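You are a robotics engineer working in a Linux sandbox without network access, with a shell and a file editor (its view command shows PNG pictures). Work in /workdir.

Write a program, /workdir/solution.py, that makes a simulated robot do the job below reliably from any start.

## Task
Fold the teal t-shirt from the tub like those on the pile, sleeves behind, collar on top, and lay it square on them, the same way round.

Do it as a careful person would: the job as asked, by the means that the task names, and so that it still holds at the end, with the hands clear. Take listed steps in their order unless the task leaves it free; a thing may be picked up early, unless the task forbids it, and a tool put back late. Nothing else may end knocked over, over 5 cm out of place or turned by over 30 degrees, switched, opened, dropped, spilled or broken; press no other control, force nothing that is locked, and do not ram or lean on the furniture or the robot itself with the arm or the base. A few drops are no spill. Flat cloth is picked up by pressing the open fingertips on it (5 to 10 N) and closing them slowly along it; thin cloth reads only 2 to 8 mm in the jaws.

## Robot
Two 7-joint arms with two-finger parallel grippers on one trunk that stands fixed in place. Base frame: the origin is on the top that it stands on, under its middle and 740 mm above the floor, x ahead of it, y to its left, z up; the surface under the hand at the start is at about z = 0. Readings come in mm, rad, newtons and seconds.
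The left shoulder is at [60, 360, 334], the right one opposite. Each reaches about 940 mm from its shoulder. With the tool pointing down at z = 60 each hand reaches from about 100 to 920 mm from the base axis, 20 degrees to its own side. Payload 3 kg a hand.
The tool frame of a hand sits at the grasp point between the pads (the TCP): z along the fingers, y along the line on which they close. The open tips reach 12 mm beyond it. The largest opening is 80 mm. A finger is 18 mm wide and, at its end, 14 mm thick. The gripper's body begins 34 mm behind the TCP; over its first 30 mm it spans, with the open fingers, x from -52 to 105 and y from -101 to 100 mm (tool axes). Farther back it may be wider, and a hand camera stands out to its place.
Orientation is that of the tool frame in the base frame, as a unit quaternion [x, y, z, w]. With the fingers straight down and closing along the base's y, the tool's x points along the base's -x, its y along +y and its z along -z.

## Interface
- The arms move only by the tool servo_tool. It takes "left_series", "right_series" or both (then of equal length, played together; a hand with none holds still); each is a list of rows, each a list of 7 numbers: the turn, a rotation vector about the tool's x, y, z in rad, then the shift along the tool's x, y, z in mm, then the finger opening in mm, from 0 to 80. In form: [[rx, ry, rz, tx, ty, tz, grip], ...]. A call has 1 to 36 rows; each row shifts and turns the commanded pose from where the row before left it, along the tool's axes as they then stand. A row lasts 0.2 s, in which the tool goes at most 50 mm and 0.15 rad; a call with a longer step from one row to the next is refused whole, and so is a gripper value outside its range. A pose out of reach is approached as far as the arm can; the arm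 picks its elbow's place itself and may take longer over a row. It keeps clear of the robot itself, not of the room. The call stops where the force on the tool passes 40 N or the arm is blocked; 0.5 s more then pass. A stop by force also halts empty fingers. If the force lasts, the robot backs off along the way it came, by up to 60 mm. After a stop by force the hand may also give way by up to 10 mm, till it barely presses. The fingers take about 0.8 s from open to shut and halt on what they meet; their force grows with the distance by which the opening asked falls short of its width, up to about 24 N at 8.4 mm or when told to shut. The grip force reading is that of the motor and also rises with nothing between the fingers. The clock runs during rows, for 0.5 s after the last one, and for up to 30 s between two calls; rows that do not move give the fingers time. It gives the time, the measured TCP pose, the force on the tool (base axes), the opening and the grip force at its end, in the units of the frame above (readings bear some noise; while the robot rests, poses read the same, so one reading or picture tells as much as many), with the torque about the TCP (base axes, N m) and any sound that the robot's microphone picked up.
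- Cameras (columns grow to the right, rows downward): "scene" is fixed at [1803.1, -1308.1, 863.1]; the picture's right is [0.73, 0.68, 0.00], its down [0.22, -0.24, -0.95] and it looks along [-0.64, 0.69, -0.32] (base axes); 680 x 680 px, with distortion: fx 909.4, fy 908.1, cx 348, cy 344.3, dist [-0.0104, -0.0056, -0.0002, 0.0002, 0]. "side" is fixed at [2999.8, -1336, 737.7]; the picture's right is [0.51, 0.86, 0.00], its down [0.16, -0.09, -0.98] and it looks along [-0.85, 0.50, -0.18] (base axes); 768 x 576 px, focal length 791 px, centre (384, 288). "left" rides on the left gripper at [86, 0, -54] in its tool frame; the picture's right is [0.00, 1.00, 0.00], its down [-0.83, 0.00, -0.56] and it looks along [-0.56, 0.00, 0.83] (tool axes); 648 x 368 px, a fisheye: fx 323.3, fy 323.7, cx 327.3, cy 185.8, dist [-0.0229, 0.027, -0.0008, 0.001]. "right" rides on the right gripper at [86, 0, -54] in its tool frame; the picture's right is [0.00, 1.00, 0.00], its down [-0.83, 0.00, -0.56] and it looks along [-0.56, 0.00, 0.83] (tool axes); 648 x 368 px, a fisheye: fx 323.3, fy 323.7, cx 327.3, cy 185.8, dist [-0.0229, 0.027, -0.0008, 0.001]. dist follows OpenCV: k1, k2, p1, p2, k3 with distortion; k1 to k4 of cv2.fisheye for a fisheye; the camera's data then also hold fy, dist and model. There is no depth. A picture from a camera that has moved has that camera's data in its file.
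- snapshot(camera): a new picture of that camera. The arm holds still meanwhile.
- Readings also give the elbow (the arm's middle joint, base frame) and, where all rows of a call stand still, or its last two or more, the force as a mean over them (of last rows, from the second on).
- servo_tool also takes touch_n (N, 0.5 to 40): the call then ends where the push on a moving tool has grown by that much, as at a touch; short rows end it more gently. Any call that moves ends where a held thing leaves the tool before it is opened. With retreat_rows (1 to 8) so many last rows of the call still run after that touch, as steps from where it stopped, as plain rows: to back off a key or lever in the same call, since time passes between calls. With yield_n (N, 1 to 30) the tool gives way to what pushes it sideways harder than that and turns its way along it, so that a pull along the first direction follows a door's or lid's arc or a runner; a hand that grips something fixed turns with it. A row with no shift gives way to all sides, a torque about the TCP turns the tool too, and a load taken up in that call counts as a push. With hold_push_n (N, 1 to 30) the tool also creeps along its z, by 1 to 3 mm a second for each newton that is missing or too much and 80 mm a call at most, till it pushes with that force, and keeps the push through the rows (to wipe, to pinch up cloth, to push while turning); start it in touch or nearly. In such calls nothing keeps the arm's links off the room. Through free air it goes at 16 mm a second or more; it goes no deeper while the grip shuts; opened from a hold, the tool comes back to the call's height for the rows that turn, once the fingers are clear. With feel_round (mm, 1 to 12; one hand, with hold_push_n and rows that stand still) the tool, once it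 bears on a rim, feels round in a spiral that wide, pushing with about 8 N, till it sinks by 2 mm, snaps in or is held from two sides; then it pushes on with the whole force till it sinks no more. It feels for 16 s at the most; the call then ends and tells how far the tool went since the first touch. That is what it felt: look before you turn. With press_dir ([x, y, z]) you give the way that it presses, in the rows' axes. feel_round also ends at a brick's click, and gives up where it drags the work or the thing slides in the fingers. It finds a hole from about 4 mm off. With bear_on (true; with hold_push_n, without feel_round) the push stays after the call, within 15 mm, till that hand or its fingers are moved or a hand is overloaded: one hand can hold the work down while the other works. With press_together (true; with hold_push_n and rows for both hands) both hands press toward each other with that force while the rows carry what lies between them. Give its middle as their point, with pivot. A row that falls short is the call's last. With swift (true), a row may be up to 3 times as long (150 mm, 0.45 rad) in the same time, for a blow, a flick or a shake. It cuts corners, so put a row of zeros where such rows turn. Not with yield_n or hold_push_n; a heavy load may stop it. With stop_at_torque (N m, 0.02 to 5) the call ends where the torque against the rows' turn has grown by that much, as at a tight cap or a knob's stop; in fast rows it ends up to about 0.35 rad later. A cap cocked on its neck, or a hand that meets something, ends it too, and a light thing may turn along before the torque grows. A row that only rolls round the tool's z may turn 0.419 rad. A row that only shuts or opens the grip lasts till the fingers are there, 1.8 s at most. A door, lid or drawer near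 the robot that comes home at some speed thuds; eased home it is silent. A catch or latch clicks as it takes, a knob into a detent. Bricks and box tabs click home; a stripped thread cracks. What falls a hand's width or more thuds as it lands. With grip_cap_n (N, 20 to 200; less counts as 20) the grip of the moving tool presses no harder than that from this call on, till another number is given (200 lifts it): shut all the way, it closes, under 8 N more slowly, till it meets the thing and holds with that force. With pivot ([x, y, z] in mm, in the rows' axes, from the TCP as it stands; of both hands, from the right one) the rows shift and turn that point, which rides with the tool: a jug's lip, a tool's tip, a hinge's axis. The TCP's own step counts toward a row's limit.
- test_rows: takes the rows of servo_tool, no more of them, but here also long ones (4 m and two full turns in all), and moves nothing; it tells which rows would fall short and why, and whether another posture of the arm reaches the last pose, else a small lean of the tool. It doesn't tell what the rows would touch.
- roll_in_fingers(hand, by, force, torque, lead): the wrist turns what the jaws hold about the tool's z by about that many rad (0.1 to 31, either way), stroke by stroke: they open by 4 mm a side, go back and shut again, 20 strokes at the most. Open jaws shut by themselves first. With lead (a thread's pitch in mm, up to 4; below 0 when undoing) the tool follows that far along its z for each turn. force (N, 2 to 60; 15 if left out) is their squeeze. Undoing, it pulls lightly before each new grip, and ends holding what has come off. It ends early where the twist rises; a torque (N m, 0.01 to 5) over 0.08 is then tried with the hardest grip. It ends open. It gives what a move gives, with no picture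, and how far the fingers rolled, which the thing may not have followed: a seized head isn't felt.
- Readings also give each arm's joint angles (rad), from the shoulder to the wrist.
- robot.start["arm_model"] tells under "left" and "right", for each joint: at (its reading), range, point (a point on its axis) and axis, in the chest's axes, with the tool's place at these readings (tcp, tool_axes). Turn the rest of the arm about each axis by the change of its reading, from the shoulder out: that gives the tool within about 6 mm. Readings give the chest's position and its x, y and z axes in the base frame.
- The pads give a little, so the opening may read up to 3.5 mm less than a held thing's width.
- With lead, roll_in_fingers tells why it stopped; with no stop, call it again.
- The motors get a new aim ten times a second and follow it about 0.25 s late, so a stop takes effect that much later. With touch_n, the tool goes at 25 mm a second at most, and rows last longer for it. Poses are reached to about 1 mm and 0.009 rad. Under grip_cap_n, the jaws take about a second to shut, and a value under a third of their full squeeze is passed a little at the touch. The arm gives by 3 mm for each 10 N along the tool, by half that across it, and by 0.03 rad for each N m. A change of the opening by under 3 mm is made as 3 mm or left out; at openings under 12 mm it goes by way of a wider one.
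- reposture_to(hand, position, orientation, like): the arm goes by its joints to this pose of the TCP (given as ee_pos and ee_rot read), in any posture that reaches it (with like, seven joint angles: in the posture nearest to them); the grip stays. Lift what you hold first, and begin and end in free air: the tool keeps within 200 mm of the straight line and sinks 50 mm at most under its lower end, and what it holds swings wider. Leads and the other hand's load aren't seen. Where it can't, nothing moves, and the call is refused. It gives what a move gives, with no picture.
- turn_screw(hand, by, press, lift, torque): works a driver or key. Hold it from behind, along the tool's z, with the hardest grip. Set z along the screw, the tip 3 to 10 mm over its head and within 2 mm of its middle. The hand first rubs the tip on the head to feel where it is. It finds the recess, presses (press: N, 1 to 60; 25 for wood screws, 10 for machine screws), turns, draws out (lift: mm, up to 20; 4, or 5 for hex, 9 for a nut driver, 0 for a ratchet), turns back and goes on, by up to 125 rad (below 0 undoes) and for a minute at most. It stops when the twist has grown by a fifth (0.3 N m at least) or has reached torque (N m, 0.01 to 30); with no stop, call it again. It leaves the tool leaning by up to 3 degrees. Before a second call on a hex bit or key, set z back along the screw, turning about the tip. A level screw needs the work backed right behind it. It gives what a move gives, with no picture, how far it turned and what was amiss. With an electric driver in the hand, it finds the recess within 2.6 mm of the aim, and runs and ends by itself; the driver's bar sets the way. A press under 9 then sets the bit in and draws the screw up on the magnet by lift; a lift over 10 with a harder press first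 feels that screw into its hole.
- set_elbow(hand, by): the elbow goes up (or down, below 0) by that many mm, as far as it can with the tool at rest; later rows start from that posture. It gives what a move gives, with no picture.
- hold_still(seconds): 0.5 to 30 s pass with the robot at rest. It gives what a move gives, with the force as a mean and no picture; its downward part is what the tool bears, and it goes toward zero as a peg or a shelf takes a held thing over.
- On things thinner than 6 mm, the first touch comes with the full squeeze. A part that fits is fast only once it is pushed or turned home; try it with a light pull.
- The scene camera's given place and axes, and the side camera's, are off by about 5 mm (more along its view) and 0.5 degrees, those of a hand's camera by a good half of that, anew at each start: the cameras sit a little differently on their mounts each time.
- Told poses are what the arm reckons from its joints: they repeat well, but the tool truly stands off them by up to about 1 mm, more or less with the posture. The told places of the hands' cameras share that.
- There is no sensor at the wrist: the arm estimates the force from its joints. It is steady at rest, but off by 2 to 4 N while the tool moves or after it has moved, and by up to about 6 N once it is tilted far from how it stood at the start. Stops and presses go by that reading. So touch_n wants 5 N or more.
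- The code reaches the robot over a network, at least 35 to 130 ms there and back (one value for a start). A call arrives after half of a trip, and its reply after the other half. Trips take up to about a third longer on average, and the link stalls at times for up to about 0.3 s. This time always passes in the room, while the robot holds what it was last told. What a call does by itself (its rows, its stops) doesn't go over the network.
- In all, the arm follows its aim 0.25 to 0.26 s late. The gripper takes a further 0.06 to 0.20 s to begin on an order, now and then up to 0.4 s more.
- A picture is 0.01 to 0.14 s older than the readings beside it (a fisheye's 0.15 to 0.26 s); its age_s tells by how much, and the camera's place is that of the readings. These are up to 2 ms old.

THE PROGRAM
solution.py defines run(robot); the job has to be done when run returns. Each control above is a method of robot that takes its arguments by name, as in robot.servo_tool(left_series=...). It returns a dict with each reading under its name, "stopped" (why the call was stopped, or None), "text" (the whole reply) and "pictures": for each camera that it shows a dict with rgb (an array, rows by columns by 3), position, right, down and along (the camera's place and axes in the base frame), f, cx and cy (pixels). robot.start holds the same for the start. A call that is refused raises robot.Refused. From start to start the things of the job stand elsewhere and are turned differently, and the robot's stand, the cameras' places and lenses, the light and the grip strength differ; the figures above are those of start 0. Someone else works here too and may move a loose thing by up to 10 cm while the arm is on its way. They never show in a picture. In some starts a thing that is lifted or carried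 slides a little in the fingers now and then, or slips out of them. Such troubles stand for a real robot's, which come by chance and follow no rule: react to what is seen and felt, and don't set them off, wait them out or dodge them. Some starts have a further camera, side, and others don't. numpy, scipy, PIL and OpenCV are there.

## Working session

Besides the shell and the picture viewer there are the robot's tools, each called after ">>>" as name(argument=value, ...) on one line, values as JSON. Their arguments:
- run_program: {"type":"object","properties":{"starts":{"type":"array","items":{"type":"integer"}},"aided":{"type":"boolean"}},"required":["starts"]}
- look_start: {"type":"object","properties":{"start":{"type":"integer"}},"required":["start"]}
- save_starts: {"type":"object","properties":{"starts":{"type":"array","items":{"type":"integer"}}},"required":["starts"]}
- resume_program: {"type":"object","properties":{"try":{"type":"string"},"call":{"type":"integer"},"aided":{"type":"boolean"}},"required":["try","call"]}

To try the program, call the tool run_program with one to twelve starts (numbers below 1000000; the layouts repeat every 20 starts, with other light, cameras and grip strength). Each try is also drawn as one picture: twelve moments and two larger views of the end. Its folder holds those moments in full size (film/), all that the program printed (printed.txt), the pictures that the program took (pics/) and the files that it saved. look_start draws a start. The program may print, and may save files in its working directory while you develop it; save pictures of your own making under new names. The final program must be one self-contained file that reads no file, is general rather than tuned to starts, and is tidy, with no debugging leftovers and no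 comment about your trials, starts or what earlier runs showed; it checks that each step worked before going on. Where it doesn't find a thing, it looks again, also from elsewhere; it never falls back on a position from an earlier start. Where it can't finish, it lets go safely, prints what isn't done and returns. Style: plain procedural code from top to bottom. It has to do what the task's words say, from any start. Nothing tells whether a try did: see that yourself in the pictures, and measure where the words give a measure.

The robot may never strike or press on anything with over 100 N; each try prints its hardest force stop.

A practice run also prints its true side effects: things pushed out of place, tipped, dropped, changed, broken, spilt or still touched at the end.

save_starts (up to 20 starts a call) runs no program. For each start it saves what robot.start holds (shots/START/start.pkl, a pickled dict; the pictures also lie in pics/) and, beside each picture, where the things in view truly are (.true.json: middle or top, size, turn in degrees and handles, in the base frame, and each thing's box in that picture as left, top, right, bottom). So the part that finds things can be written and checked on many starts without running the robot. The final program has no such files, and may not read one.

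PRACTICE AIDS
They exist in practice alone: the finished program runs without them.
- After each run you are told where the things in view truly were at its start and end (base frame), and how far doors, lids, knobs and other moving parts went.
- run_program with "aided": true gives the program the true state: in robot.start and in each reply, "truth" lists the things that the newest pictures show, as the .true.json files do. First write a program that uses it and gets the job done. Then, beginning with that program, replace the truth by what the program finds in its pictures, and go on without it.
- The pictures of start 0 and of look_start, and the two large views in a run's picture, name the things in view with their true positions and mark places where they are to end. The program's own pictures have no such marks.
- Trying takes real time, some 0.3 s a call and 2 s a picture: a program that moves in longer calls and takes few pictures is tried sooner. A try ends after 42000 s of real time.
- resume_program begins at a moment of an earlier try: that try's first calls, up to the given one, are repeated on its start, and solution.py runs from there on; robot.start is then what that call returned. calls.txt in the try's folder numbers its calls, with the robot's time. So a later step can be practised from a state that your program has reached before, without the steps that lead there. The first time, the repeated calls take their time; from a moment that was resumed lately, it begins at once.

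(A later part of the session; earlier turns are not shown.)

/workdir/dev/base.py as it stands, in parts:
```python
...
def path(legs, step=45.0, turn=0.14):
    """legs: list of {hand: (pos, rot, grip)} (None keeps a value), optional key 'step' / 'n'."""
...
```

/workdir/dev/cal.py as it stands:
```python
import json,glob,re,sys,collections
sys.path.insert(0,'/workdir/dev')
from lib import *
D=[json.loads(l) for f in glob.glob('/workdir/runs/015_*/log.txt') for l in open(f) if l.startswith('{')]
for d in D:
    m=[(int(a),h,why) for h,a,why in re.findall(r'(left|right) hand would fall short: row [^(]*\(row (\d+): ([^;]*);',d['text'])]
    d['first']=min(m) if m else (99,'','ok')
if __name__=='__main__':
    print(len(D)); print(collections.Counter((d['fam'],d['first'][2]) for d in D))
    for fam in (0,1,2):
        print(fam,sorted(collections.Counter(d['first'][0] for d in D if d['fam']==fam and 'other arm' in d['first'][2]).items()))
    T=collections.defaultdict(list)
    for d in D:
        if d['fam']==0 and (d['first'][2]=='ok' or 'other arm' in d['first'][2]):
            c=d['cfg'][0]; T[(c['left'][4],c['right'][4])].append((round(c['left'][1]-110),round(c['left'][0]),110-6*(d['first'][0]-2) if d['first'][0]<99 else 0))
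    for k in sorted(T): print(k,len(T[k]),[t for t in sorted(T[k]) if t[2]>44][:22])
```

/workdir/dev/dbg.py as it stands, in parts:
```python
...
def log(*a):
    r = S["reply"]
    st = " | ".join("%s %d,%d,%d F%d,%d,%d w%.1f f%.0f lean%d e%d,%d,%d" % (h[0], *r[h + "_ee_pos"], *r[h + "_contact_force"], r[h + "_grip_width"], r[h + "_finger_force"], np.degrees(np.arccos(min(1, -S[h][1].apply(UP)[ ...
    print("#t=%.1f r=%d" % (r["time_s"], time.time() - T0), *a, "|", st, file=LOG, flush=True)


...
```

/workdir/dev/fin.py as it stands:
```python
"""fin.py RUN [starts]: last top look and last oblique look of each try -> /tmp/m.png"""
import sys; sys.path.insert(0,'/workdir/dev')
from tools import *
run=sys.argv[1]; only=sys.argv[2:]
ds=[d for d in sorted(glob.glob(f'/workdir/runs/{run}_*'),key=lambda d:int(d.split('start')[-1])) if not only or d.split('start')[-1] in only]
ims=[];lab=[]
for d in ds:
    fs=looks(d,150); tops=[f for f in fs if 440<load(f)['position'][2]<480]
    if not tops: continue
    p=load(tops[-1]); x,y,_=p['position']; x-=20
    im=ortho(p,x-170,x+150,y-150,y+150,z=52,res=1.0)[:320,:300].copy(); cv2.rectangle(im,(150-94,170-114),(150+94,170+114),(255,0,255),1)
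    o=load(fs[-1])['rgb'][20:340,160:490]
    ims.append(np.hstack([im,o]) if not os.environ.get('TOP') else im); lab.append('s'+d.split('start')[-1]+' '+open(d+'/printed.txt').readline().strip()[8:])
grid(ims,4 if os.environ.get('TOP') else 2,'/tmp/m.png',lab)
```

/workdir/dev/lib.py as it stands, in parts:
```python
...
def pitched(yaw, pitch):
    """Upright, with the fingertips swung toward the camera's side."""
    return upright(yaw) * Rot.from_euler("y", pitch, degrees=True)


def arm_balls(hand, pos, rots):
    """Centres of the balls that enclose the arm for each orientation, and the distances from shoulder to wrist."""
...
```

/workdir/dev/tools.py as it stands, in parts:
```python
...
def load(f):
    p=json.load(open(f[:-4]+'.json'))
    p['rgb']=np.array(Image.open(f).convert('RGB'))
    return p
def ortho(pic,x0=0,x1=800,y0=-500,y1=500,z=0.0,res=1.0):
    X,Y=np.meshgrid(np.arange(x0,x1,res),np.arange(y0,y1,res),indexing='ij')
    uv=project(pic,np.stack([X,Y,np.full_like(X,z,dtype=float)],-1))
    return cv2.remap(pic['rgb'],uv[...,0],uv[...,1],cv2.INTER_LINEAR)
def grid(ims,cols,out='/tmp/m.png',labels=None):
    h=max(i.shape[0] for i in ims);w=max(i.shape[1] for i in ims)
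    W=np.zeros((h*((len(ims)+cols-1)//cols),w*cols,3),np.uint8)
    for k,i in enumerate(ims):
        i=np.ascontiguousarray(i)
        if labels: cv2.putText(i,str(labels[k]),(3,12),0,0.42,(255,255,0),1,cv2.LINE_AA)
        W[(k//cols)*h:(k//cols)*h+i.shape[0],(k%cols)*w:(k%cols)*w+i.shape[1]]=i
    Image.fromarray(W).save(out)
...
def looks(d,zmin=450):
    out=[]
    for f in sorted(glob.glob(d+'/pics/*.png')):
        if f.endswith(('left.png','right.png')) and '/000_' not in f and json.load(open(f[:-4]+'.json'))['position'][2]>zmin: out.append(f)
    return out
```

```bash
cd /workdir; python3 dev/fin.py 016 120 105 102 104 112 107 117 106; for s in 103 123 111 106; do echo "== $s"; grep "^#\|pinch \|place\|edge\|half\|short\|test" runs/016_start$s/log.txt | grep -v "snap\|File\|raise\|stretch" | tail -5 | cut -c1-250 | sed 's/ r=[0-9]*//'; grep -h "edge" runs/016_start$s/log.txt; done
```

```text
== 103
#t=51.8 move 17 {}  | l 310,120,66 F0,-2,1 w4.0 f23 lean0 e151,288,639 | r 387,-319,66 F0,2,0 w2.5 f22 lean4 e167,-344,642
#t=53.0 move 1 {}  | l 311,120,65 F-1,-1,1 w43.9 f0 lean0 e151,286,639 | r 388,-319,66 F0,1,0 w43.6 f0 lean4 e167,-344,642
#t=57.1 move 16 {}  | l 378,480,419 F0,-2,1 w79.9 f0 lean0 e-97,418,614 | r 411,-112,614 F-2,-1,-1 w79.6 f0 lean24 e-16,-413,647
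    pinch left [562.0, 134.0] -83 right [596.0, -142.0] 97
#t=61.8 move 20 {} row 18 (left hand): the force on the tool passed its limit  | l 561,133,81 F-1,1,3 w53.5 f0 lean11 e247,251,578 | r 593,-143,79 F-2,1,-1 w43.6 f0 lean0 e265,-276,573
    edge 656.0 tub [312.0, 152.0] [638.0, 416.0]
== 123
#t=43.1 move 19 {'touch_n': 5}  | l 538,160,388 F-3,-2,-2 w4.1 f18 lean0 e96,337,658 | r 579,-306,390 F0,2,-1 w2.6 f22 lean0 e106,-356,657
    half 234
#t=46.9 move 11 {'swift': True}  | l 459,149,390 F-1,-1,0 w4.1 f18 lean0 e26,349,659 | r 499,-309,389 F0,1,0 w2.6 f22 lean0 e28,-366,659
#t=51.3 move 17 {} row 17 (left hand): the force on the tool passed its limit  | l 357,137,84 F0,0,8 w4.2 f18 lean2 e151,304,641 | r 394,-319,70 F0,1,0 w2.6 f22 lean2 e165,-347,643
    carry(*follow(end, way, [(320, 330), (60, 85), (0, 65)], half, phi, 40))
    edge 652.0 tub [310.0, 166.0] [646.0, 406.0]
== 111
#t=40.0 move 20 {'touch_n': 5}  | l 529,194,389 F1,-1,-1 w3.2 f22 lean0 e80,348,659 | r 529,-275,390 F0,1,-1 w2.5 f22 lean0 e64,-370,660
    half 235
#t=44.2 move 11 {'swift': True}  | l 450,190,390 F0,-1,0 w3.2 f23 lean0 e6,366,656 | r 450,-272,389 F0,0,-1 w2.5 f22 lean0 e-10,-397,650
#t=48.5 move 17 {} row 17 (left hand): the force on the tool passed its limit  | l 346,185,84 F0,-1,3 w3.2 f23 lean3 e133,317,649 | r 344,-270,69 F0,2,-2 w2.5 f22 lean11 e146,-332,648
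    carry(*follow(end, way, [(320, 330), (60, 85), (0, 65)], half, phi, 40))
    edge 610.0 tub [266.0, 220.0] [600.0, 460.0]
== 106
#t=146.2 move 3 {}  | l 550,-364,169 F0,0,0 w32.1 f0 lean33 e281,131,404 | r 552,-473,172 F-2,1,1 w31.7 f0 lean3 e190,-340,633
#t=147.8 move 5 {}  | l 488,-179,299 F0,-1,0 w32.1 f0 lean0 e237,224,572 | r 488,-462,299 F0,0,0 w31.7 f0 lean0 e34,-451,647
#t=152.6 move 17 {}  | l 380,480,423 F0,0,0 w80.1 f0 lean0 e-83,351,627 | r 492,-419,375 F0,0,1 w79.6 f0 lean24 e-46,-542,583
    pinch right [530.8, -419.8] 91
#t=156.8 move 16 {} row 16 (right hand): the force on the tool passed its limit | l 380,480,423 F0,0,0 w80.1 f0 lean0 e-83,351,627 | r 531,-419,59 F-2,0,6 w39.8 f1 lean0 e250,-267,582
    edge 700.0 tub [370.0, 236.0] [696.0, 460.0]
```

View /tmp/m.png

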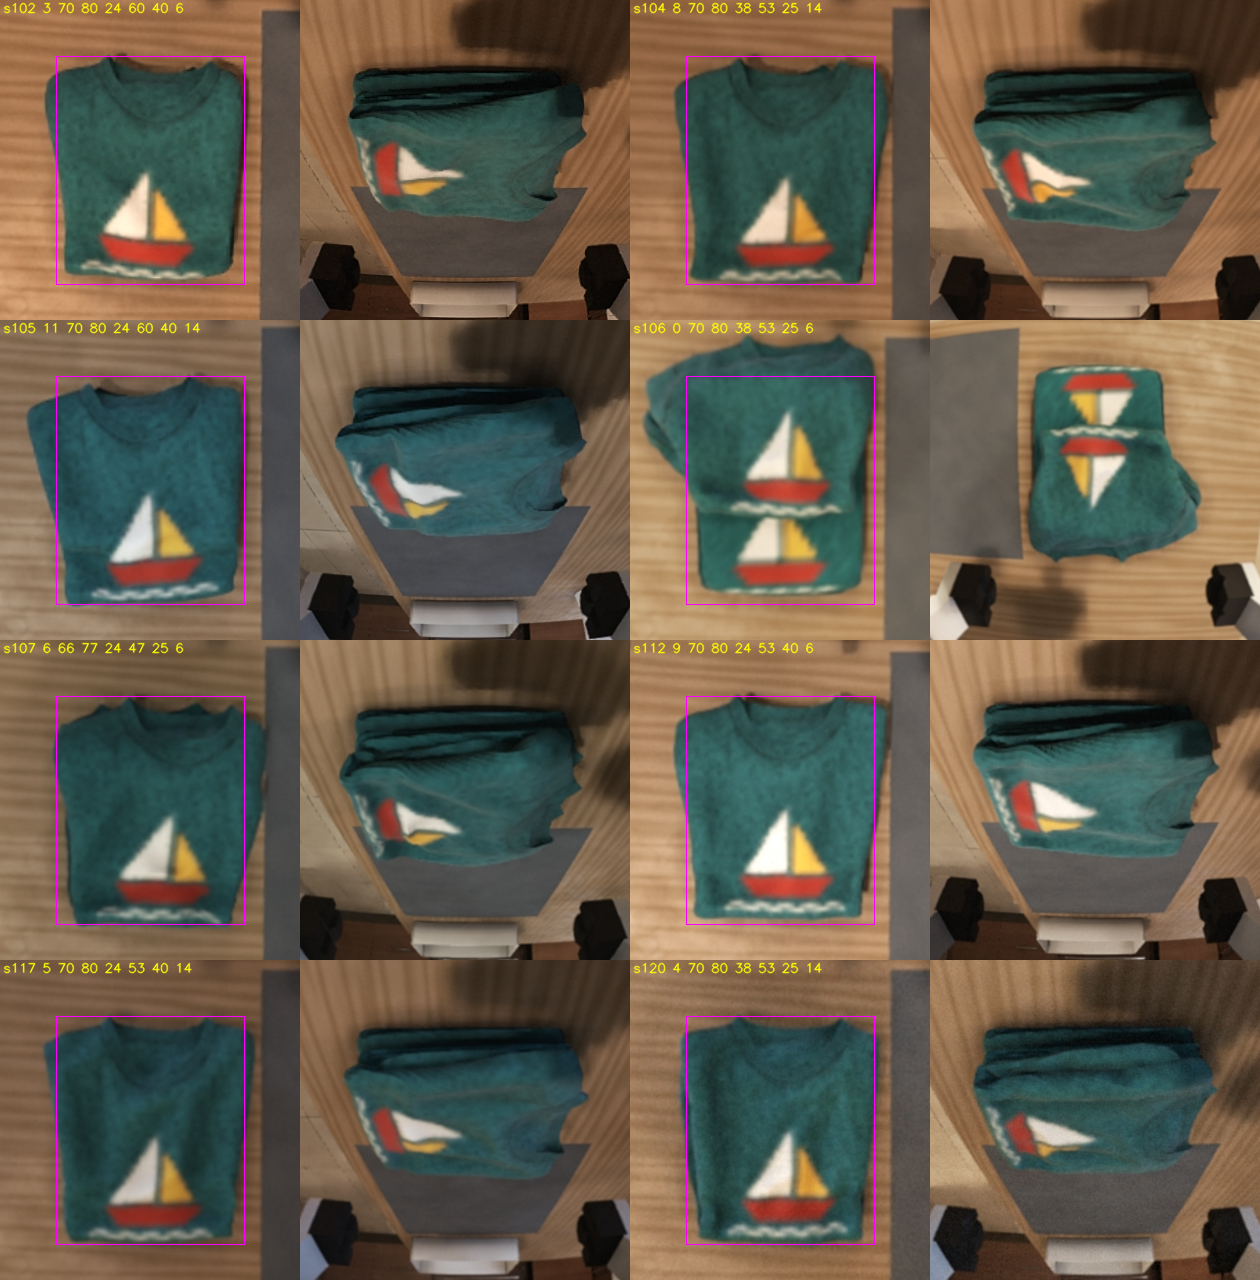

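```bash
cd /workdir && for s in 120 105 102 104 112 107 117 106 116 103 123 111; do echo "== $s $(head -1 runs/016_start$s/printed.txt | cut -c9-) $(grep '^#' runs/016_start$s/log.txt | tail -1 | cut -d' ' -f1-2) pinches $(grep -c '  pinch [lr]' runs/016_start$s/log.txt)"; grep "^    \(pile\|half\|fit\|widths\|short\|test\|place\) " runs/016_start$s/log.txt | grep -v "=" | sed 's/^ *//; s/\.0\b//g; s/ neck.*len/ len/' | cut -c1-200 | tr '\n' ';'; echo; done
```

```text
== 120 4 70 80 38 53 25 14 #t=167.7 r=7008 pinches 7
pile [538, -324] -0 [217, 181] top 34.6;place 0 [400, 10] 0;half 228;place 1 [660, 10] 0;half 153;fit 0.836 len 420 hemwidth 326 misfit 2.3 print 6980;pile [538.3, -322.8] 1.4 [219.4, 180.4] top 34.6;widths [173, 174, 173, 172, 169, 167, 169, 172, 175] off 2 -8 len 432;short 0 7;
== 105 11 70 80 24 60 40 14 #t=159.6 r=6690 pinches 6
pile [434.3, -221.5] 1.4 [223.5, 183.1] top 31.4;place 24 [290, 150] -20;half 207;place 7 [520, 70] 0;half 147;fit 0.813 len 412 hemwidth 328 misfit 1.7 print 6300;pile [434.8, -220.8] 1.5 [224.2, 184.4] top 31.4;widths [161, 163, 167, 168, 171, 171, 171, 171, 177] off -4 0 len 430;short 0 1;
== 102 3 70 80 24 60 40 6 #t=183.2 r=7108 pinches 7
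pile [483, -176] -0 [219, 181] top 31.5;place 8 [350, 200] -10;half 228;place 5 [610, 150] 0;half 164;fit 0.756 len 417 hemwidth 312 misfit 2.2 print 7080;pile [483, -176] -0 [219, 181] top 31.5;widths [164, 163, 164, 163, 162, 161, 159, 164, 170] off -2 -2 len 437;test 25 left hand would fall short: row 22, 23, 24 (row 22: joint 1 at its end (1 is at the shoulder); short by 35 mm and 0.017 rad; another posture of the arm reaches the last pose);short 0 1;test 25 left hand would fall short: row 2, 3 (row 2: joint 1 at its end (1 is at the shoulder); short by 20 mm and 0.052 rad; another posture of the arm reaches the last pose);test 55 left hand would fall short: row 3 (row 3: joint 1 at its end (1 is at the shoulder); short by 30 mm and 0.035 rad; another posture of the arm reaches the last pose);
== 104 8 70 80 38 53 25 14 #t=181.7 r=7384 pinches 7
pile [486, -176] -0 [217, 181] top 37.6;place 8 [350, 200] -10;half 171;place 4 [620, 150] 0;half 152;fit 0.835 len 420 hemwidth 322 misfit 1.8 print 7476;pile [486, -176] -0 [217, 181] top 37.6;widths [162, 166, 168, 168, 168, 168, 168, 170, 174] off 2 -8 len 438;short 0 2;
== 112 9 70 80 24 53 40 6 #t=176.8 r=7088 pinches 7
pile [538, -221] 0 [217, 183] top 29.1;place 1 [410, 120] -5;half 234;place 1 [670, 130] 0;half 154;fit 0.742 len 412 hemwidth 312 misfit 1.9 print 6664;pile [537, -220] -0 [219, 181] top 29.1;widths [169, 169, 169, 169, 169, 171, 171, 174, 177] off 3 -1 len 430;short 0 3;
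== 107 6 66 77 24 47 25 6 #t=154.7 r=6417 pinches 6
pile [538, -327] -0 [217, 179] top 48.1;place 0 [400, 10] 0;half 175;place 1 [680, 20] 0;half 164;fit 0.767 len 408 hemwidth 316 misfit 2 print 5864;pile [538, -327] -0 [217, 179] top 48.1;widths [161, 162, 164, 164, 168, 170, 172, 177, 185] off -9 -1 len 433;short 0 9;
== 117 5 70 80 24 53 40 14 #t=169.9 r=6891 pinches 7
pile [488, -176] -0 [217, 181] top 33;place 8 [350, 180] -10;half 235;place 3 [620, 150] 0;half 158;fit 0.757 len 419 hemwidth 316 misfit 2.2 print 6792;pile [488, -176] -0 [217, 181] top 33;widths [166, 166, 168, 170, 172, 170, 170, 174, 174] off -1 -9 len 432;short 0 2;
== 106 0 70 80 38 53 25 6 #t=156.8 r=6734 pinches 7
pile [528, -422] 0 [217, 181] top 28.3;place 0 [410, -30] 0;half 211;place 1 [660, -70] 0;half 140;fit 0.754 len 414 hemwidth 316 misfit 2.7 print 6860;pile [529.1, -419.9] 1.2 [217.5, 182.2] top 28.3;widths [168, 171, 170, 168, 167, 165, 167, 169, 163] off 1 -9 len 432;short 80 22;
== 116 1 70 80 24 53 40 14 #t=156.9 r=6881 pinches 6
pile [388, -175] -0 [217, 179] top 40.7;place 41 [240, 220] -30;half 199;place 32 [490, 100] 0;half 164;fit 0.533 len 378 hemwidth 315 misfit 2.4 print 6036;place 41 [240, 220] -30;half 196;place 32 [490, 100] 0;half 156;fit 0.528 len 367 hemwidth 313 misfit 2.2 print 5708;
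== 103 10 66 77 24 47 25 14 #t=61.8 r=3523 pinches 3
pile [483, -468] -0 [219, 181] top 38;place 7 [350, -100] 10;half 227;
== 123 7 70 80 24 60 40 14 #t=51.3 r=3429 pinches 2
pile [482.2, -474.8] 1.3 [219.3, 180.6] top 40.4;place 8 [360, -90] 5;half 234;
== 111 2 66 77 24 47 25 14 #t=48.5 r=3393 pinches 2
pile [439, -428] -0 [219, 181] top 35;place 21 [330, -40] 0;half 235;
```

```bash
cd /workdir && cat > dev/stages.py <<'E'
"""stages.py RUN res first last starts: maps of the mat looks (python slice of them) -> /tmp/m.png"""
import sys,re; sys.path.insert(0,'/workdir/dev')
from tools import *
run,res,a,b=sys.argv[1],float(sys.argv[2]),int(sys.argv[3]),int(sys.argv[4]); ims=[];lab=[]; n=b-a
for s in sys.argv[5:]:
    d=f'/workdir/runs/{run}_start{s}'; T=open(d+'/log.txt').read()
    e=float(re.search(r'edge (\S+)',T)[1]); py=float(re.search(r'pile \[\S+ (\S+)\]',T)[1])
    fs=[f for f in looks(d,500) if abs(load(f)['position'][1]-py)>30][a:b or None]
    for k in range(n):
        ims.append(ortho(load(fs[k]),e-520,e+50,py+70,py+650,z=4,res=res) if k<len(fs) else np.zeros((9,9,3),np.uint8)); lab.append(f's{s} '+os.path.basename(fs[k])[:-4] if k<len(fs) else '')
grid(ims,int(os.environ.get('C',n)),'/tmp/m.png',lab)
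E
C=8 python3 dev/stages.py 016 3.3 -4 0 120 105 102 104 112 107 117 106 116 103
```

```text
(no output)
```

View /tmp/m.png

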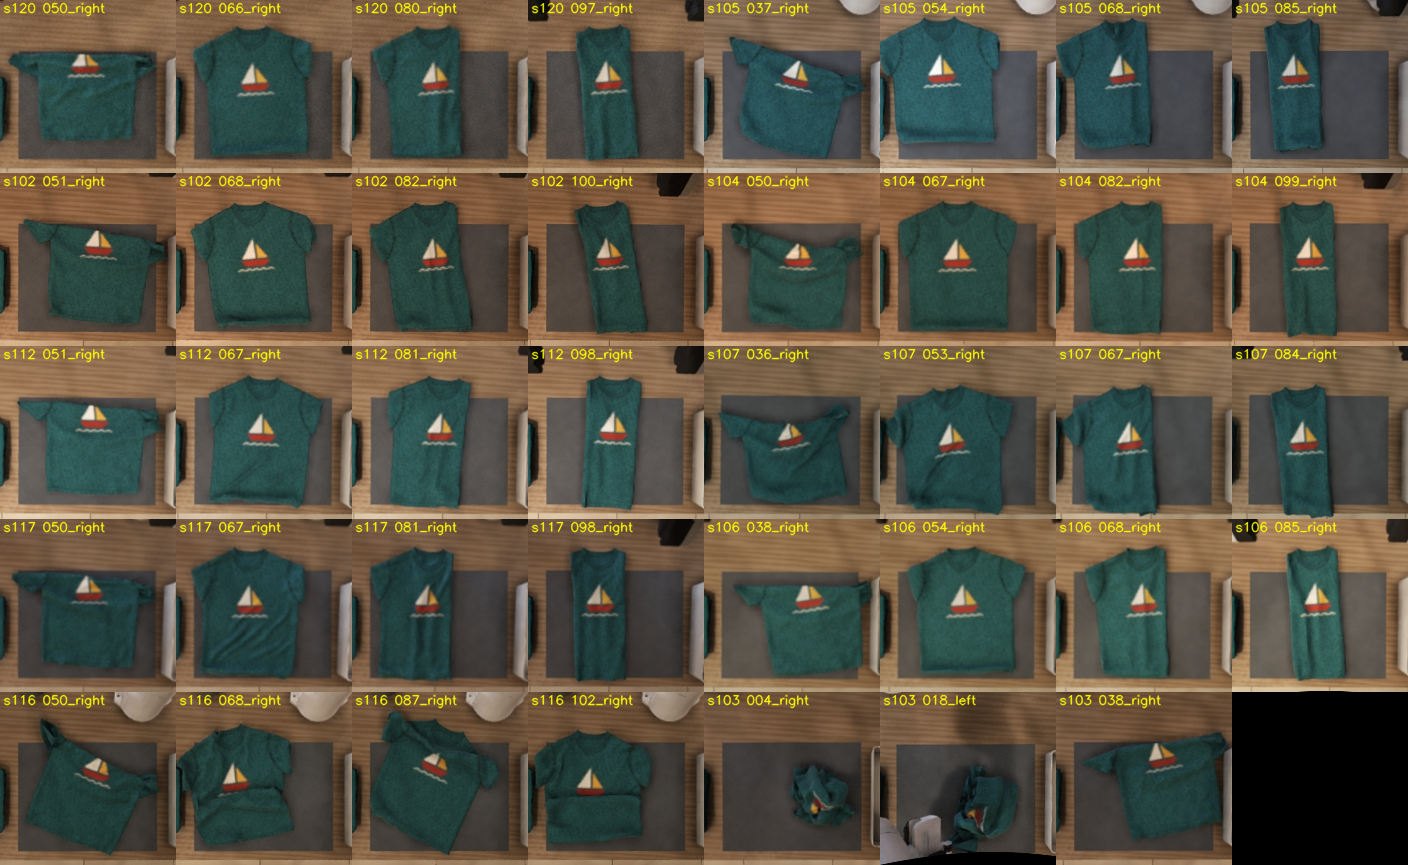

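```bash
cd /workdir && for s in 120 105 102 104 112 107 117 106; do echo -n "$s "; grep -B3 -A1 "^    short" runs/016_start$s/log.txt | grep "^#" | tail -2 | sed 's/ r=[0-9]*//; s/{.*}//; s/ F[-0-9,]*//g; s/ f[0-9]*//g; s/ e[-0-9,]*//g' | tr '\n' ' '; echo; done; echo; grep -h -B2 "swift" runs/013_start{81,92}/log.txt runs/016_start{120,112,116}/log.txt | grep -v "half\|^--" | sed 's/ r=[0-9]*//; s/#[0-9]* t/#t/; s/ F[-0-9,]*//g; s/ f[0-9]*//g; s/ e[-0-9,]*//g; s/row.*as m[a-z]*//; s/ q3=[-0-9.]*//g' | grep -A1 ",4[45][0-9] " | grep -v "^--" | cut -c1-150; python3 - <<'E'
import sys; sys.path.insert(0,'/workdir/dev')
from cal import *
o=[]
for d in D:
    if d['fam']==0:
        c=d['cfg']; sp=[arm_balls('left',np.array(k['left'][:3]),Rot.concatenate([pitched(*k['left'][3:5])]))[1][0] for k in c]
        if 'stretched' in d['first'][2]: o.append(round(sp[max(0,d['first'][0]-2)]))
        elif d['first'][2]=='ok' and sp[-1]>705: o.append(-round(sp[-1]))
print(sorted(o))
E
```

```text
120 #t=148.5 move 5   | l 492,55,17 w7.0 lean8 | r 502,-44,18 w5.2 lean4 #t=155.0 move 24   | l 629,-269,67 w7.0 lean26 | r 634,-371,70 w5.2 lean3 
105 #t=142.7 move 5   | l 373,117,16 w5.5 lean4 | r 379,-4,16 w6.5 lean0 #t=148.2 move 23   | l 529,-157,63 w5.5 lean11 | r 533,-280,66 w6.5 lean0 
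102 #t=163.9 move 5   | l 442,229,19 w6.5 lean4 | r 462,111,17 w6.2 lean0 #t=170.0 move 24   | l 576,-115,65 w6.8 lean20 | r 576,-237,65 w6.5 lean3 
104 #t=163.1 move 5   | l 452,197,17 w8.0 lean7 | r 456,94,17 w7.8 lean3 #t=170.3 move 24   | l 578,-122,72 w7.9 lean14 | r 579,-229,70 w7.8 lean4 
112 #t=158.3 move 5   | l 514,171,17 w6.4 lean7 | r 509,67,16 w7.4 lean3 #t=164.9 move 24   | l 629,-168,64 w6.6 lean18 | r 630,-274,64 w6.8 lean3 
107 #t=136.5 move 5   | l 543,22,18 w5.2 lean11 | r 551,-70,16 w6.0 lean3 #t=142.2 move 24   | l 628,-278,80 w5.0 lean30 | r 630,-375,80 w6.0 lean3 
117 #t=149.6 move 5   | l 453,181,18 w6.5 lean7 | r 454,75,17 w6.1 lean3 #t=156.4 move 23   | l 580,-121,67 w6.5 lean14 | r 582,-230,65 w6.1 lean4 
106 #t=135.6 move 5   | l 489,-26,17 w5.7 lean8 | r 500,-131,17 w3.7 lean4 #t=141.9 move 26   | l 539,-365,65 w5.3 lean40 | r 542,-473,62 w3.7 lean0 

#t=60.7 move 13 {'touch_n': 5}   | l 519,168,449 w3.4 | r 519,-129,448 w3.5
#t=65.0 move 12 {'swift': True}   | l 671,164,44 w3.4 | r 670,-124,45 w3.5
#t=82.9 move 13 {'touch_n': 5}   | l 520,291,449 w3.7 | r 520,-33,449 w2.0
#t=86.7 move 12 {'swift': True}   | l 672,287,47 w3.9 | r 672,-26,48 w2.0
#t=84.5 move 9 {'touch_n': 5}  | l 508,162,450 w3.8 lean0 | r 509,-144,449 w4.1 lean0
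#t=88.1 move 12 {'swift': True}  | l 662,159,46 w3.8 lean0 | r 662,-139,48 w4.1 lean0
#t=88.9 move 9 {'touch_n': 5}  | l 520,285,448 w4.2 lean0 | r 518,-23,449 w3.4 lean0
#t=92.8 move 12 {'swift': True}  | l 672,281,49 w4.2 lean4 | r 668,-20,46 w3.4 lean0
#t=90.4 move 9 {'touch_n': 5}  | l 340,263,450 w1.8 lean0 | r 340,-63,450 w3.9 lean0
#t=95.0 move 14 {'swift': True}  | l 489,260,45 w1.8 lean0 | r 491,-57,45 w3.9 lean0
#t=146.5 move 9 {'touch_n': 5}  | l 340,255,449 w3.9 lean0 | r 339,-57,448 w3.4 lean0
#t=151.6 move 14 {'swift': True}  | l 489,253,45 w3.6 lean0 | r 489,-53,46 w3.4 lean0
[-721, -721, -720, -719, -717, -714, -705, 722, 722, 723, 724, 724, 725, 725, 725, 726, 726, 727]
```

```bash
cd /workdir; ls; ls dev; wc -l dev/*.py
```

```text
dev
pics
runs
shots
solution.py
start0
base.py
cal.py
cal2.py
chain.py
dbg.py
e1.py
e10.py
e2.py
e3.py
e4.py
e5.py
e6.py
e7.py
e8.py
e9.py
fin.py
grips.py
lib.py
lib_v1.py
lib_v2.py
lock
mk.sh
mock.py
mont.py
p1.py
p2.py
see.py
show.py
stages.py
tools.py
   148 dev/base.py
    16 dev/cal.py
    32 dev/cal2.py
    44 dev/chain.py
    42 dev/dbg.py
    17 dev/e1.py
   390 dev/e10.py
    23 dev/e2.py
    16 dev/e3.py
   106 dev/e4.py
    28 dev/e5.py
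   113 dev/e6.py
   231 dev/e7.py
   318 dev/e8.py
   413 dev/e9.py
    14 dev/fin.py
    12 dev/grips.py
   271 dev/lib.py
   228 dev/lib_v1.py
   239 dev/lib_v2.py
    88 dev/mock.py
    13 dev/mont.py
    26 dev/p1.py
    43 dev/p2.py
    44 dev/see.py
    20 dev/show.py
    11 dev/stages.py
    28 dev/tools.py
  2974 total
```

```bash
cd /workdir; cat dev/lib.py
```

```text
import numpy as np
import cv2
from scipy import ndimage
from scipy.spatial.transform import Rotation as Rot

HANDS = ("left", "right")
SIDE = {"left": 1, "right": -1}
SHOULDER = {"left": np.array([60.0, 360, 334]), "right": np.array([60.0, -360, 334])}
POSTS = [(SHOULDER["left"][:2], 90), (SHOULDER["right"][:2], 90), (np.zeros(2), 65)]
DOWN = Rot.from_quat([0, 1, 0, 0])
UP = np.array([0.0, 0, 1])
CAMERA_AT = np.array([86.0, 0, -54])
CAMERA_TILT = 34.3
# Points on the gripper's body and camera, in tool axes.
BODY = np.array([[x, y, -34.0] for x in (-52, 0, 45) for y in (-100, -50, 0, 50, 100)]
                + [[x, y, z] for x, z in ((75, -34.0), (105, -34.0), (105, -64.0)) for y in (-30, 0, 30)])
BACK = np.array([[-52.0, y, z] for y in (-100, -50, 0, 50, 100) for z in (-34, -80, -125)])
UPPER_ARM, FOREARM, WRIST_NEAR, WRIST_FAR = 326.6, 392.8, 255, 692
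HAND_BALLS = np.array([[0, 60, -70], [0, -60, -70], [80, 0, -55.0]])
BALL_RADII = np.array([80, 80, 80, 68, 32, 32, 57, 88, 52, 52, 43, 43, 34.0])
RES = 2.0
GRID_X, GRID_Y = np.arange(80, 860, RES), np.arange(-760, 860, RES)
GRID = np.stack(np.meshgrid(GRID_X, GRID_Y, indexing="ij"), -1)

S = {"boxes": {}}


class Trouble(Exception):
    """A step did not work."""


# ---------------------------------------------------------------- geometry

def unit(v):
    return np.asarray(v, float) / (np.linalg.norm(v, axis=-1, keepdims=True) + 1e-9)


def across(v):
    """The direction a quarter turn to the left of v."""
    return np.array([-v[1], v[0]])


def heading(v):
    return np.degrees(np.arctan2(v[1], v[0]))


def direction(angle):
    return np.array([np.cos(np.radians(angle)), np.sin(np.radians(angle))])


def upright(yaw):
    """Fingers down, closing along heading yaw + 90, with the camera at heading yaw + 180."""
    return Rot.from_euler("z", yaw, degrees=True) * DOWN


def pitched(yaw, pitch):
    """Upright, with the fingertips swung toward the camera's side."""
    return upright(yaw) * Rot.from_euler("y", pitch, degrees=True)


def arm_balls(hand, pos, rots):
    """Centres of the balls that enclose the arm for each orientation, and the distances from shoulder to wrist."""
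    axes = rots.as_matrix().reshape(-1, 3, 3)
    axis = axes[:, :, 2]
    shoulder, top = SHOULDER[hand], pos - 207 * axis
    inward = unit(shoulder - top - ((shoulder - top) * axis).sum(1, keepdims=True) * axis)
    wrist = top + 88 * inward
    span = np.linalg.norm(wrist - shoulder, axis=1, keepdims=True)
    ahead = (wrist - shoulder) / span
    foot = np.minimum((span ** 2 + UPPER_ARM ** 2 - FOREARM ** 2) / (2 * span), UPPER_ARM)
    elbow = shoulder + foot * ahead + np.sqrt(np.maximum(UPPER_ARM ** 2 - foot ** 2, 0)) * unit(UP - ahead[:, 2:] * ahead)
    balls = [shoulder + (elbow - shoulder) * t for t in (0, 0.5, 1)]
    balls += [elbow + (wrist - elbow) * t + bulge * np.cross(axis, inward) for t, bulge in ((0.3, 0), (0.6, 70), (0.8, 70), (1, 70), (1, 0))]
    balls += [top + d * axis for d in (-30, 50)] + [pos + axes @ centre for centre in HAND_BALLS]
    return np.stack(balls, 1), span[:, 0]


def strain(pos, rots, span):
    """How far each orientation is from being easy to reach and clear of the table and the things on it (mm)."""
    cost = np.maximum(WRIST_NEAR - span, 0) + np.maximum(span - WRIST_FAR, 0) * 2
    points = pos + np.einsum("nij,kj->nki", rots.as_matrix().reshape(-1, 3, 3), BODY)
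    cost += 3 * np.maximum(16 - points[..., 2], 0).max(1)
    for low, high, top in S["boxes"].values():
        depth = np.minimum((points[..., :2] - low).min(-1), (high - points[..., :2]).min(-1))
        cost += 3 * np.maximum(np.minimum(depth + 15, top + 10 - points[..., 2]), 0).max(1)
    for post, radius in POSTS:
        cost += 3 * np.maximum(radius + 10 - np.linalg.norm(points[..., :2] - post, axis=-1), 0).max(1)
    return cost


def crowding(pos, rots, balls, other_pos, other_rots, other_balls, margin):
    """How far one arm's candidate orientations are from being clear of the other arm (mm)."""
    gaps = np.linalg.norm(balls[:, :, None] - other_balls[:, None], axis=-1) - BALL_RADII[:, None] - BALL_RADII
    depth = margin - gaps.min((1, 2))
    mine, other = rots.as_matrix().reshape(-1, 3, 3), other_rots.as_matrix().reshape(-1, 3, 3)
    for shift, a, b in ((pos - other_pos, mine, other), (other_pos - pos, other, mine)):
        points = (shift + BACK @ a.transpose(0, 2, 1)) @ b
        depth = np.maximum(depth, 2 * np.minimum(points - [-53, -102, -130], [105, 102, -32] - points).min(-1).max(1))
    return np.maximum(depth, 0)


def lean(places, level=False, margin=25):
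    """The least leaning orientations that suit {hand: (position, yaw or fixed orientation)}, and their strain.

    level keeps both fingertips equally high."""
    steps = np.arange(-48, 49, 4.0)
    pitch, roll = (a.ravel() for a in np.meshgrid(steps, [0.0] if level else steps[2:-2]))
    arms, costs = {}, {}
    for hand, (pos, aim) in places.items():
        pos, fixed = np.asarray(pos, float), isinstance(aim, Rot)
        rots = Rot.concatenate([aim]) if fixed else upright(aim) * Rot.from_rotvec(np.c_[roll, pitch, 0 * roll], degrees=True)
        balls, span = arm_balls(hand, pos, rots)
        arms[hand] = (pos, rots, balls)
        costs[hand] = np.zeros(1) if fixed else 0.01 * (pitch ** 2 + roll ** 2) + strain(pos, rots, span)
    best, crowd = {hand: int(costs[hand].argmin()) for hand in places}, 0
    if len(places) == 2:
        for hand, other, weight in ((*HANDS, 0.15), (*HANDS[::-1], 1), (*HANDS, 1), (*HANDS[::-1], 1)):
            pos, rots, balls = arms[other]
            crowds = crowding(*arms[hand], pos, rots[best[other]], balls[best[other]][None], margin)
            best[hand] = int((costs[hand] + weight * crowds).argmin())
            crowd = crowds[best[hand]]
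            if not crowd and weight == 1:
                break
    return {hand: arms[hand][1][best[hand]] for hand in places}, crowd + sum(costs[hand][best[hand]] for hand in places)


def yaw_of(hand, rot):
    """The yaw of an orientation without its lean, within the half turn either side of the hand's usual one."""
    q = (rot * DOWN.inv()).as_quat()
    usual = -70 * SIDE[hand]
    return (np.degrees(2 * np.arctan2(q[2], q[3])) - usual + 180) % 360 - 180 + usual


def between(hand, first, last, count):
    """count + 1 orientations from first to last, turning the way round that the wrist allows."""
    yaws = [yaw_of(hand, rot) for rot in (first, last)]
    tilts = [(rot * upright(yaw).inv()).as_rotvec() for rot, yaw in zip((first, last), yaws)]
    return Rot.from_rotvec(np.linspace(*tilts, count + 1)) * upright(np.linspace(*yaws, count + 1)[:, None])


def wrist_turn(hand, pos, yaw):
    """How far the wrist is turned from the middle of its range (degrees; the range is 164 either way)."""
    return abs(yaw - heading(np.asarray(pos[:2]) - SHOULDER[hand][:2]) + 45 * SIDE[hand])


# ---------------------------------------------------------------- moving

def note(reply):
    S["reply"] = reply
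    for hand in HANDS:
        S[hand] = (np.array(reply[hand + "_ee_pos"], float), Rot.from_quat(reply[hand + "_ee_rot"]))
    return reply


def rows_of(hand, track):
    """The rows that lead the hand through a list of (position, orientation, opening)."""
    rows, (pos, rot) = [], S[hand]
    for to_pos, to_rot, grip in track:
        rows.append([*map(float, (rot.inv() * to_rot).as_rotvec()), *map(float, rot.inv().apply(to_pos - pos)), float(grip)])
        pos, rot = to_pos, to_rot
    return rows


def send(tracks, **options):
    """Plays the hands' tracks; only an awaited touch may end them early."""
    rows = {hand: rows_of(hand, track) for hand, track in tracks.items()}
    S["grip"].update({hand: track[-1][2] for hand, track in tracks.items()})
    for i in range(0, max(map(len, rows.values())), 36):
        reply = note(S["robot"].servo_tool(**{h + "_series": r[i:i + 36] for h, r in rows.items()}, **options))
        short = [f"{key}: {reply[key]}" for key in reply if "out of reach" in key]
        log("move", max(map(len, rows.values())), options, *short, (reply["stopped"] or "")[11:70])
        if reply["stopped"] and "touch_n" in options:
            return
        if reply["stopped"] or short:
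            raise Trouble(reply["stopped"] or short[0])


def tracks_of(legs, margin):
    """Each leg maps hands to (position, yaw or orientation, opening), None keeping a value.

    It may also give the longest "step" of a row, its least number of "rows" and "level" fingertips."""
    hands = [h for h in HANDS if any(h in leg for leg in legs)]
    now = {h: (*S[h], S["grip"][h]) for h in HANDS}
    tracks = {h: [] for h in hands}
    for leg in legs:
        goal, count, step = {}, leg.get("rows", 1), leg.get("step", 47)
        for h in HANDS:
            pos, aim, grip = (*leg.get(h, ()), None, None, None)[:3]
            if aim is None:
                aim = now[h][1] if pos is None else yaw_of(h, now[h][1])
            goal[h] = [now[h][0] if pos is None else np.array(pos, float), aim, now[h][2] if grip is None else grip]
        for h, rot in lean({h: goal[h][:2] for h in HANDS}, leg.get("level", False), margin)[0].items():
            goal[h][1] = rot
        for h in hands:
            rots = between(h, now[h][1], goal[h][1], 12)
            turn = 12 * (rots[:-1].inv() * rots[1:]).magnitude().max()
            count = max(count, np.linalg.norm(goal[h][0] - now[h][0]) / step, turn / (0.42 if step > 50 else 0.14))
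        count = int(np.ceil(count))
        for h in hands:
            rots = between(h, now[h][1], goal[h][1], count)
            tracks[h] += [(pos, rots[k], goal[h][2]) for k, pos in enumerate(np.linspace(now[h][0], goal[h][0], count + 1)) if k]
        now = goal
    return tracks


def plan(legs):
    """Tracks for the legs that the robot says it can follow, leaning the arms further apart if need be; else None."""
    for margin in (25, 55, 85, 120):
        tracks = tracks_of(legs, margin)
        samples = {h: track[::-1][::(len(track) + 35) // 36][::-1] for h, track in tracks.items()}
        reply = S["robot"].test_rows(**{h + "_series": rows_of(h, track) for h, track in samples.items()})
        if not any("fall short" in key for key in reply):
            return tracks
        say("test", margin, reply["text"][:330].replace("\n", " / "))
    return None


def go(*legs, **options):
    tracks = plan(legs)
    if tracks is None:
        raise Trouble("a move was out of the arms' reach")
    send(tracks, **options)


def set_fingers(opening, hands=HANDS):
    send({h: [(*S[h], opening)] for h in hands})


# ---------------------------------------------------------------- seeing

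def project(pic, points):
    d = points - np.asarray(pic["position"], float)
    x, y, z = (d @ np.asarray(pic[k], float) for k in ("right", "down", "along"))
    k = pic["dist"]
    r = np.hypot(x, y) + 1e-9
    a = np.arctan2(r, z)
    s = a * (1 + k[0] * a ** 2 + k[1] * a ** 4 + k[2] * a ** 6 + k[3] * a ** 8) / r
    return np.stack([pic["cx"] + pic["f"] * x * s, pic["cy"] + pic["fy"] * y * s], -1).astype(np.float32)


def top_view(pic, z):
    """The picture as a map of the level z on GRID, and where the map is valid."""
    uv = project(pic, np.dstack([GRID, np.full(GRID.shape[:2], z)]))
    clear = np.full(pic["rgb"].shape[:2], 255, np.uint8)
    clear[255:, :235] = clear[255:, 420:] = 0
    view = cv2.remap(pic["rgb"], uv[..., 0], uv[..., 1], cv2.INTER_LINEAR)
    return view, cv2.remap(clear, uv[..., 0], uv[..., 1], cv2.INTER_NEAREST) > 0


def teal(view):
    r, g, b = np.moveaxis(cv2.GaussianBlur(view.astype(np.float32), (0, 0), 0.8), -1, 0)
    return ((g - r) / (r + g + b + 15) > 0.05) & (b < 1.3 * g)


def blobs(mask, least=3000):
    """The mask's filled patches of at least that many mm², largest first."""
    mask = ndimage.binary_opening(ndimage.binary_fill_holes(ndimage.binary_closing(mask, iterations=2)))
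    labels, count = ndimage.label(mask)
    areas = ndimage.sum_labels(mask, labels, range(1, count + 1)) * RES ** 2
    return [labels == i + 1 for i in np.argsort(-areas) if areas[i] > least]


def camera_pose(hand, eye):
    rot = pitched(180, CAMERA_TILT - 10)
    return np.asarray(eye, float) - rot.apply(CAMERA_AT), rot


def snapshot(hand):
    reply = S["robot"].snapshot(camera=hand)
    log_truth(reply)
    return reply["pictures"][hand]
```

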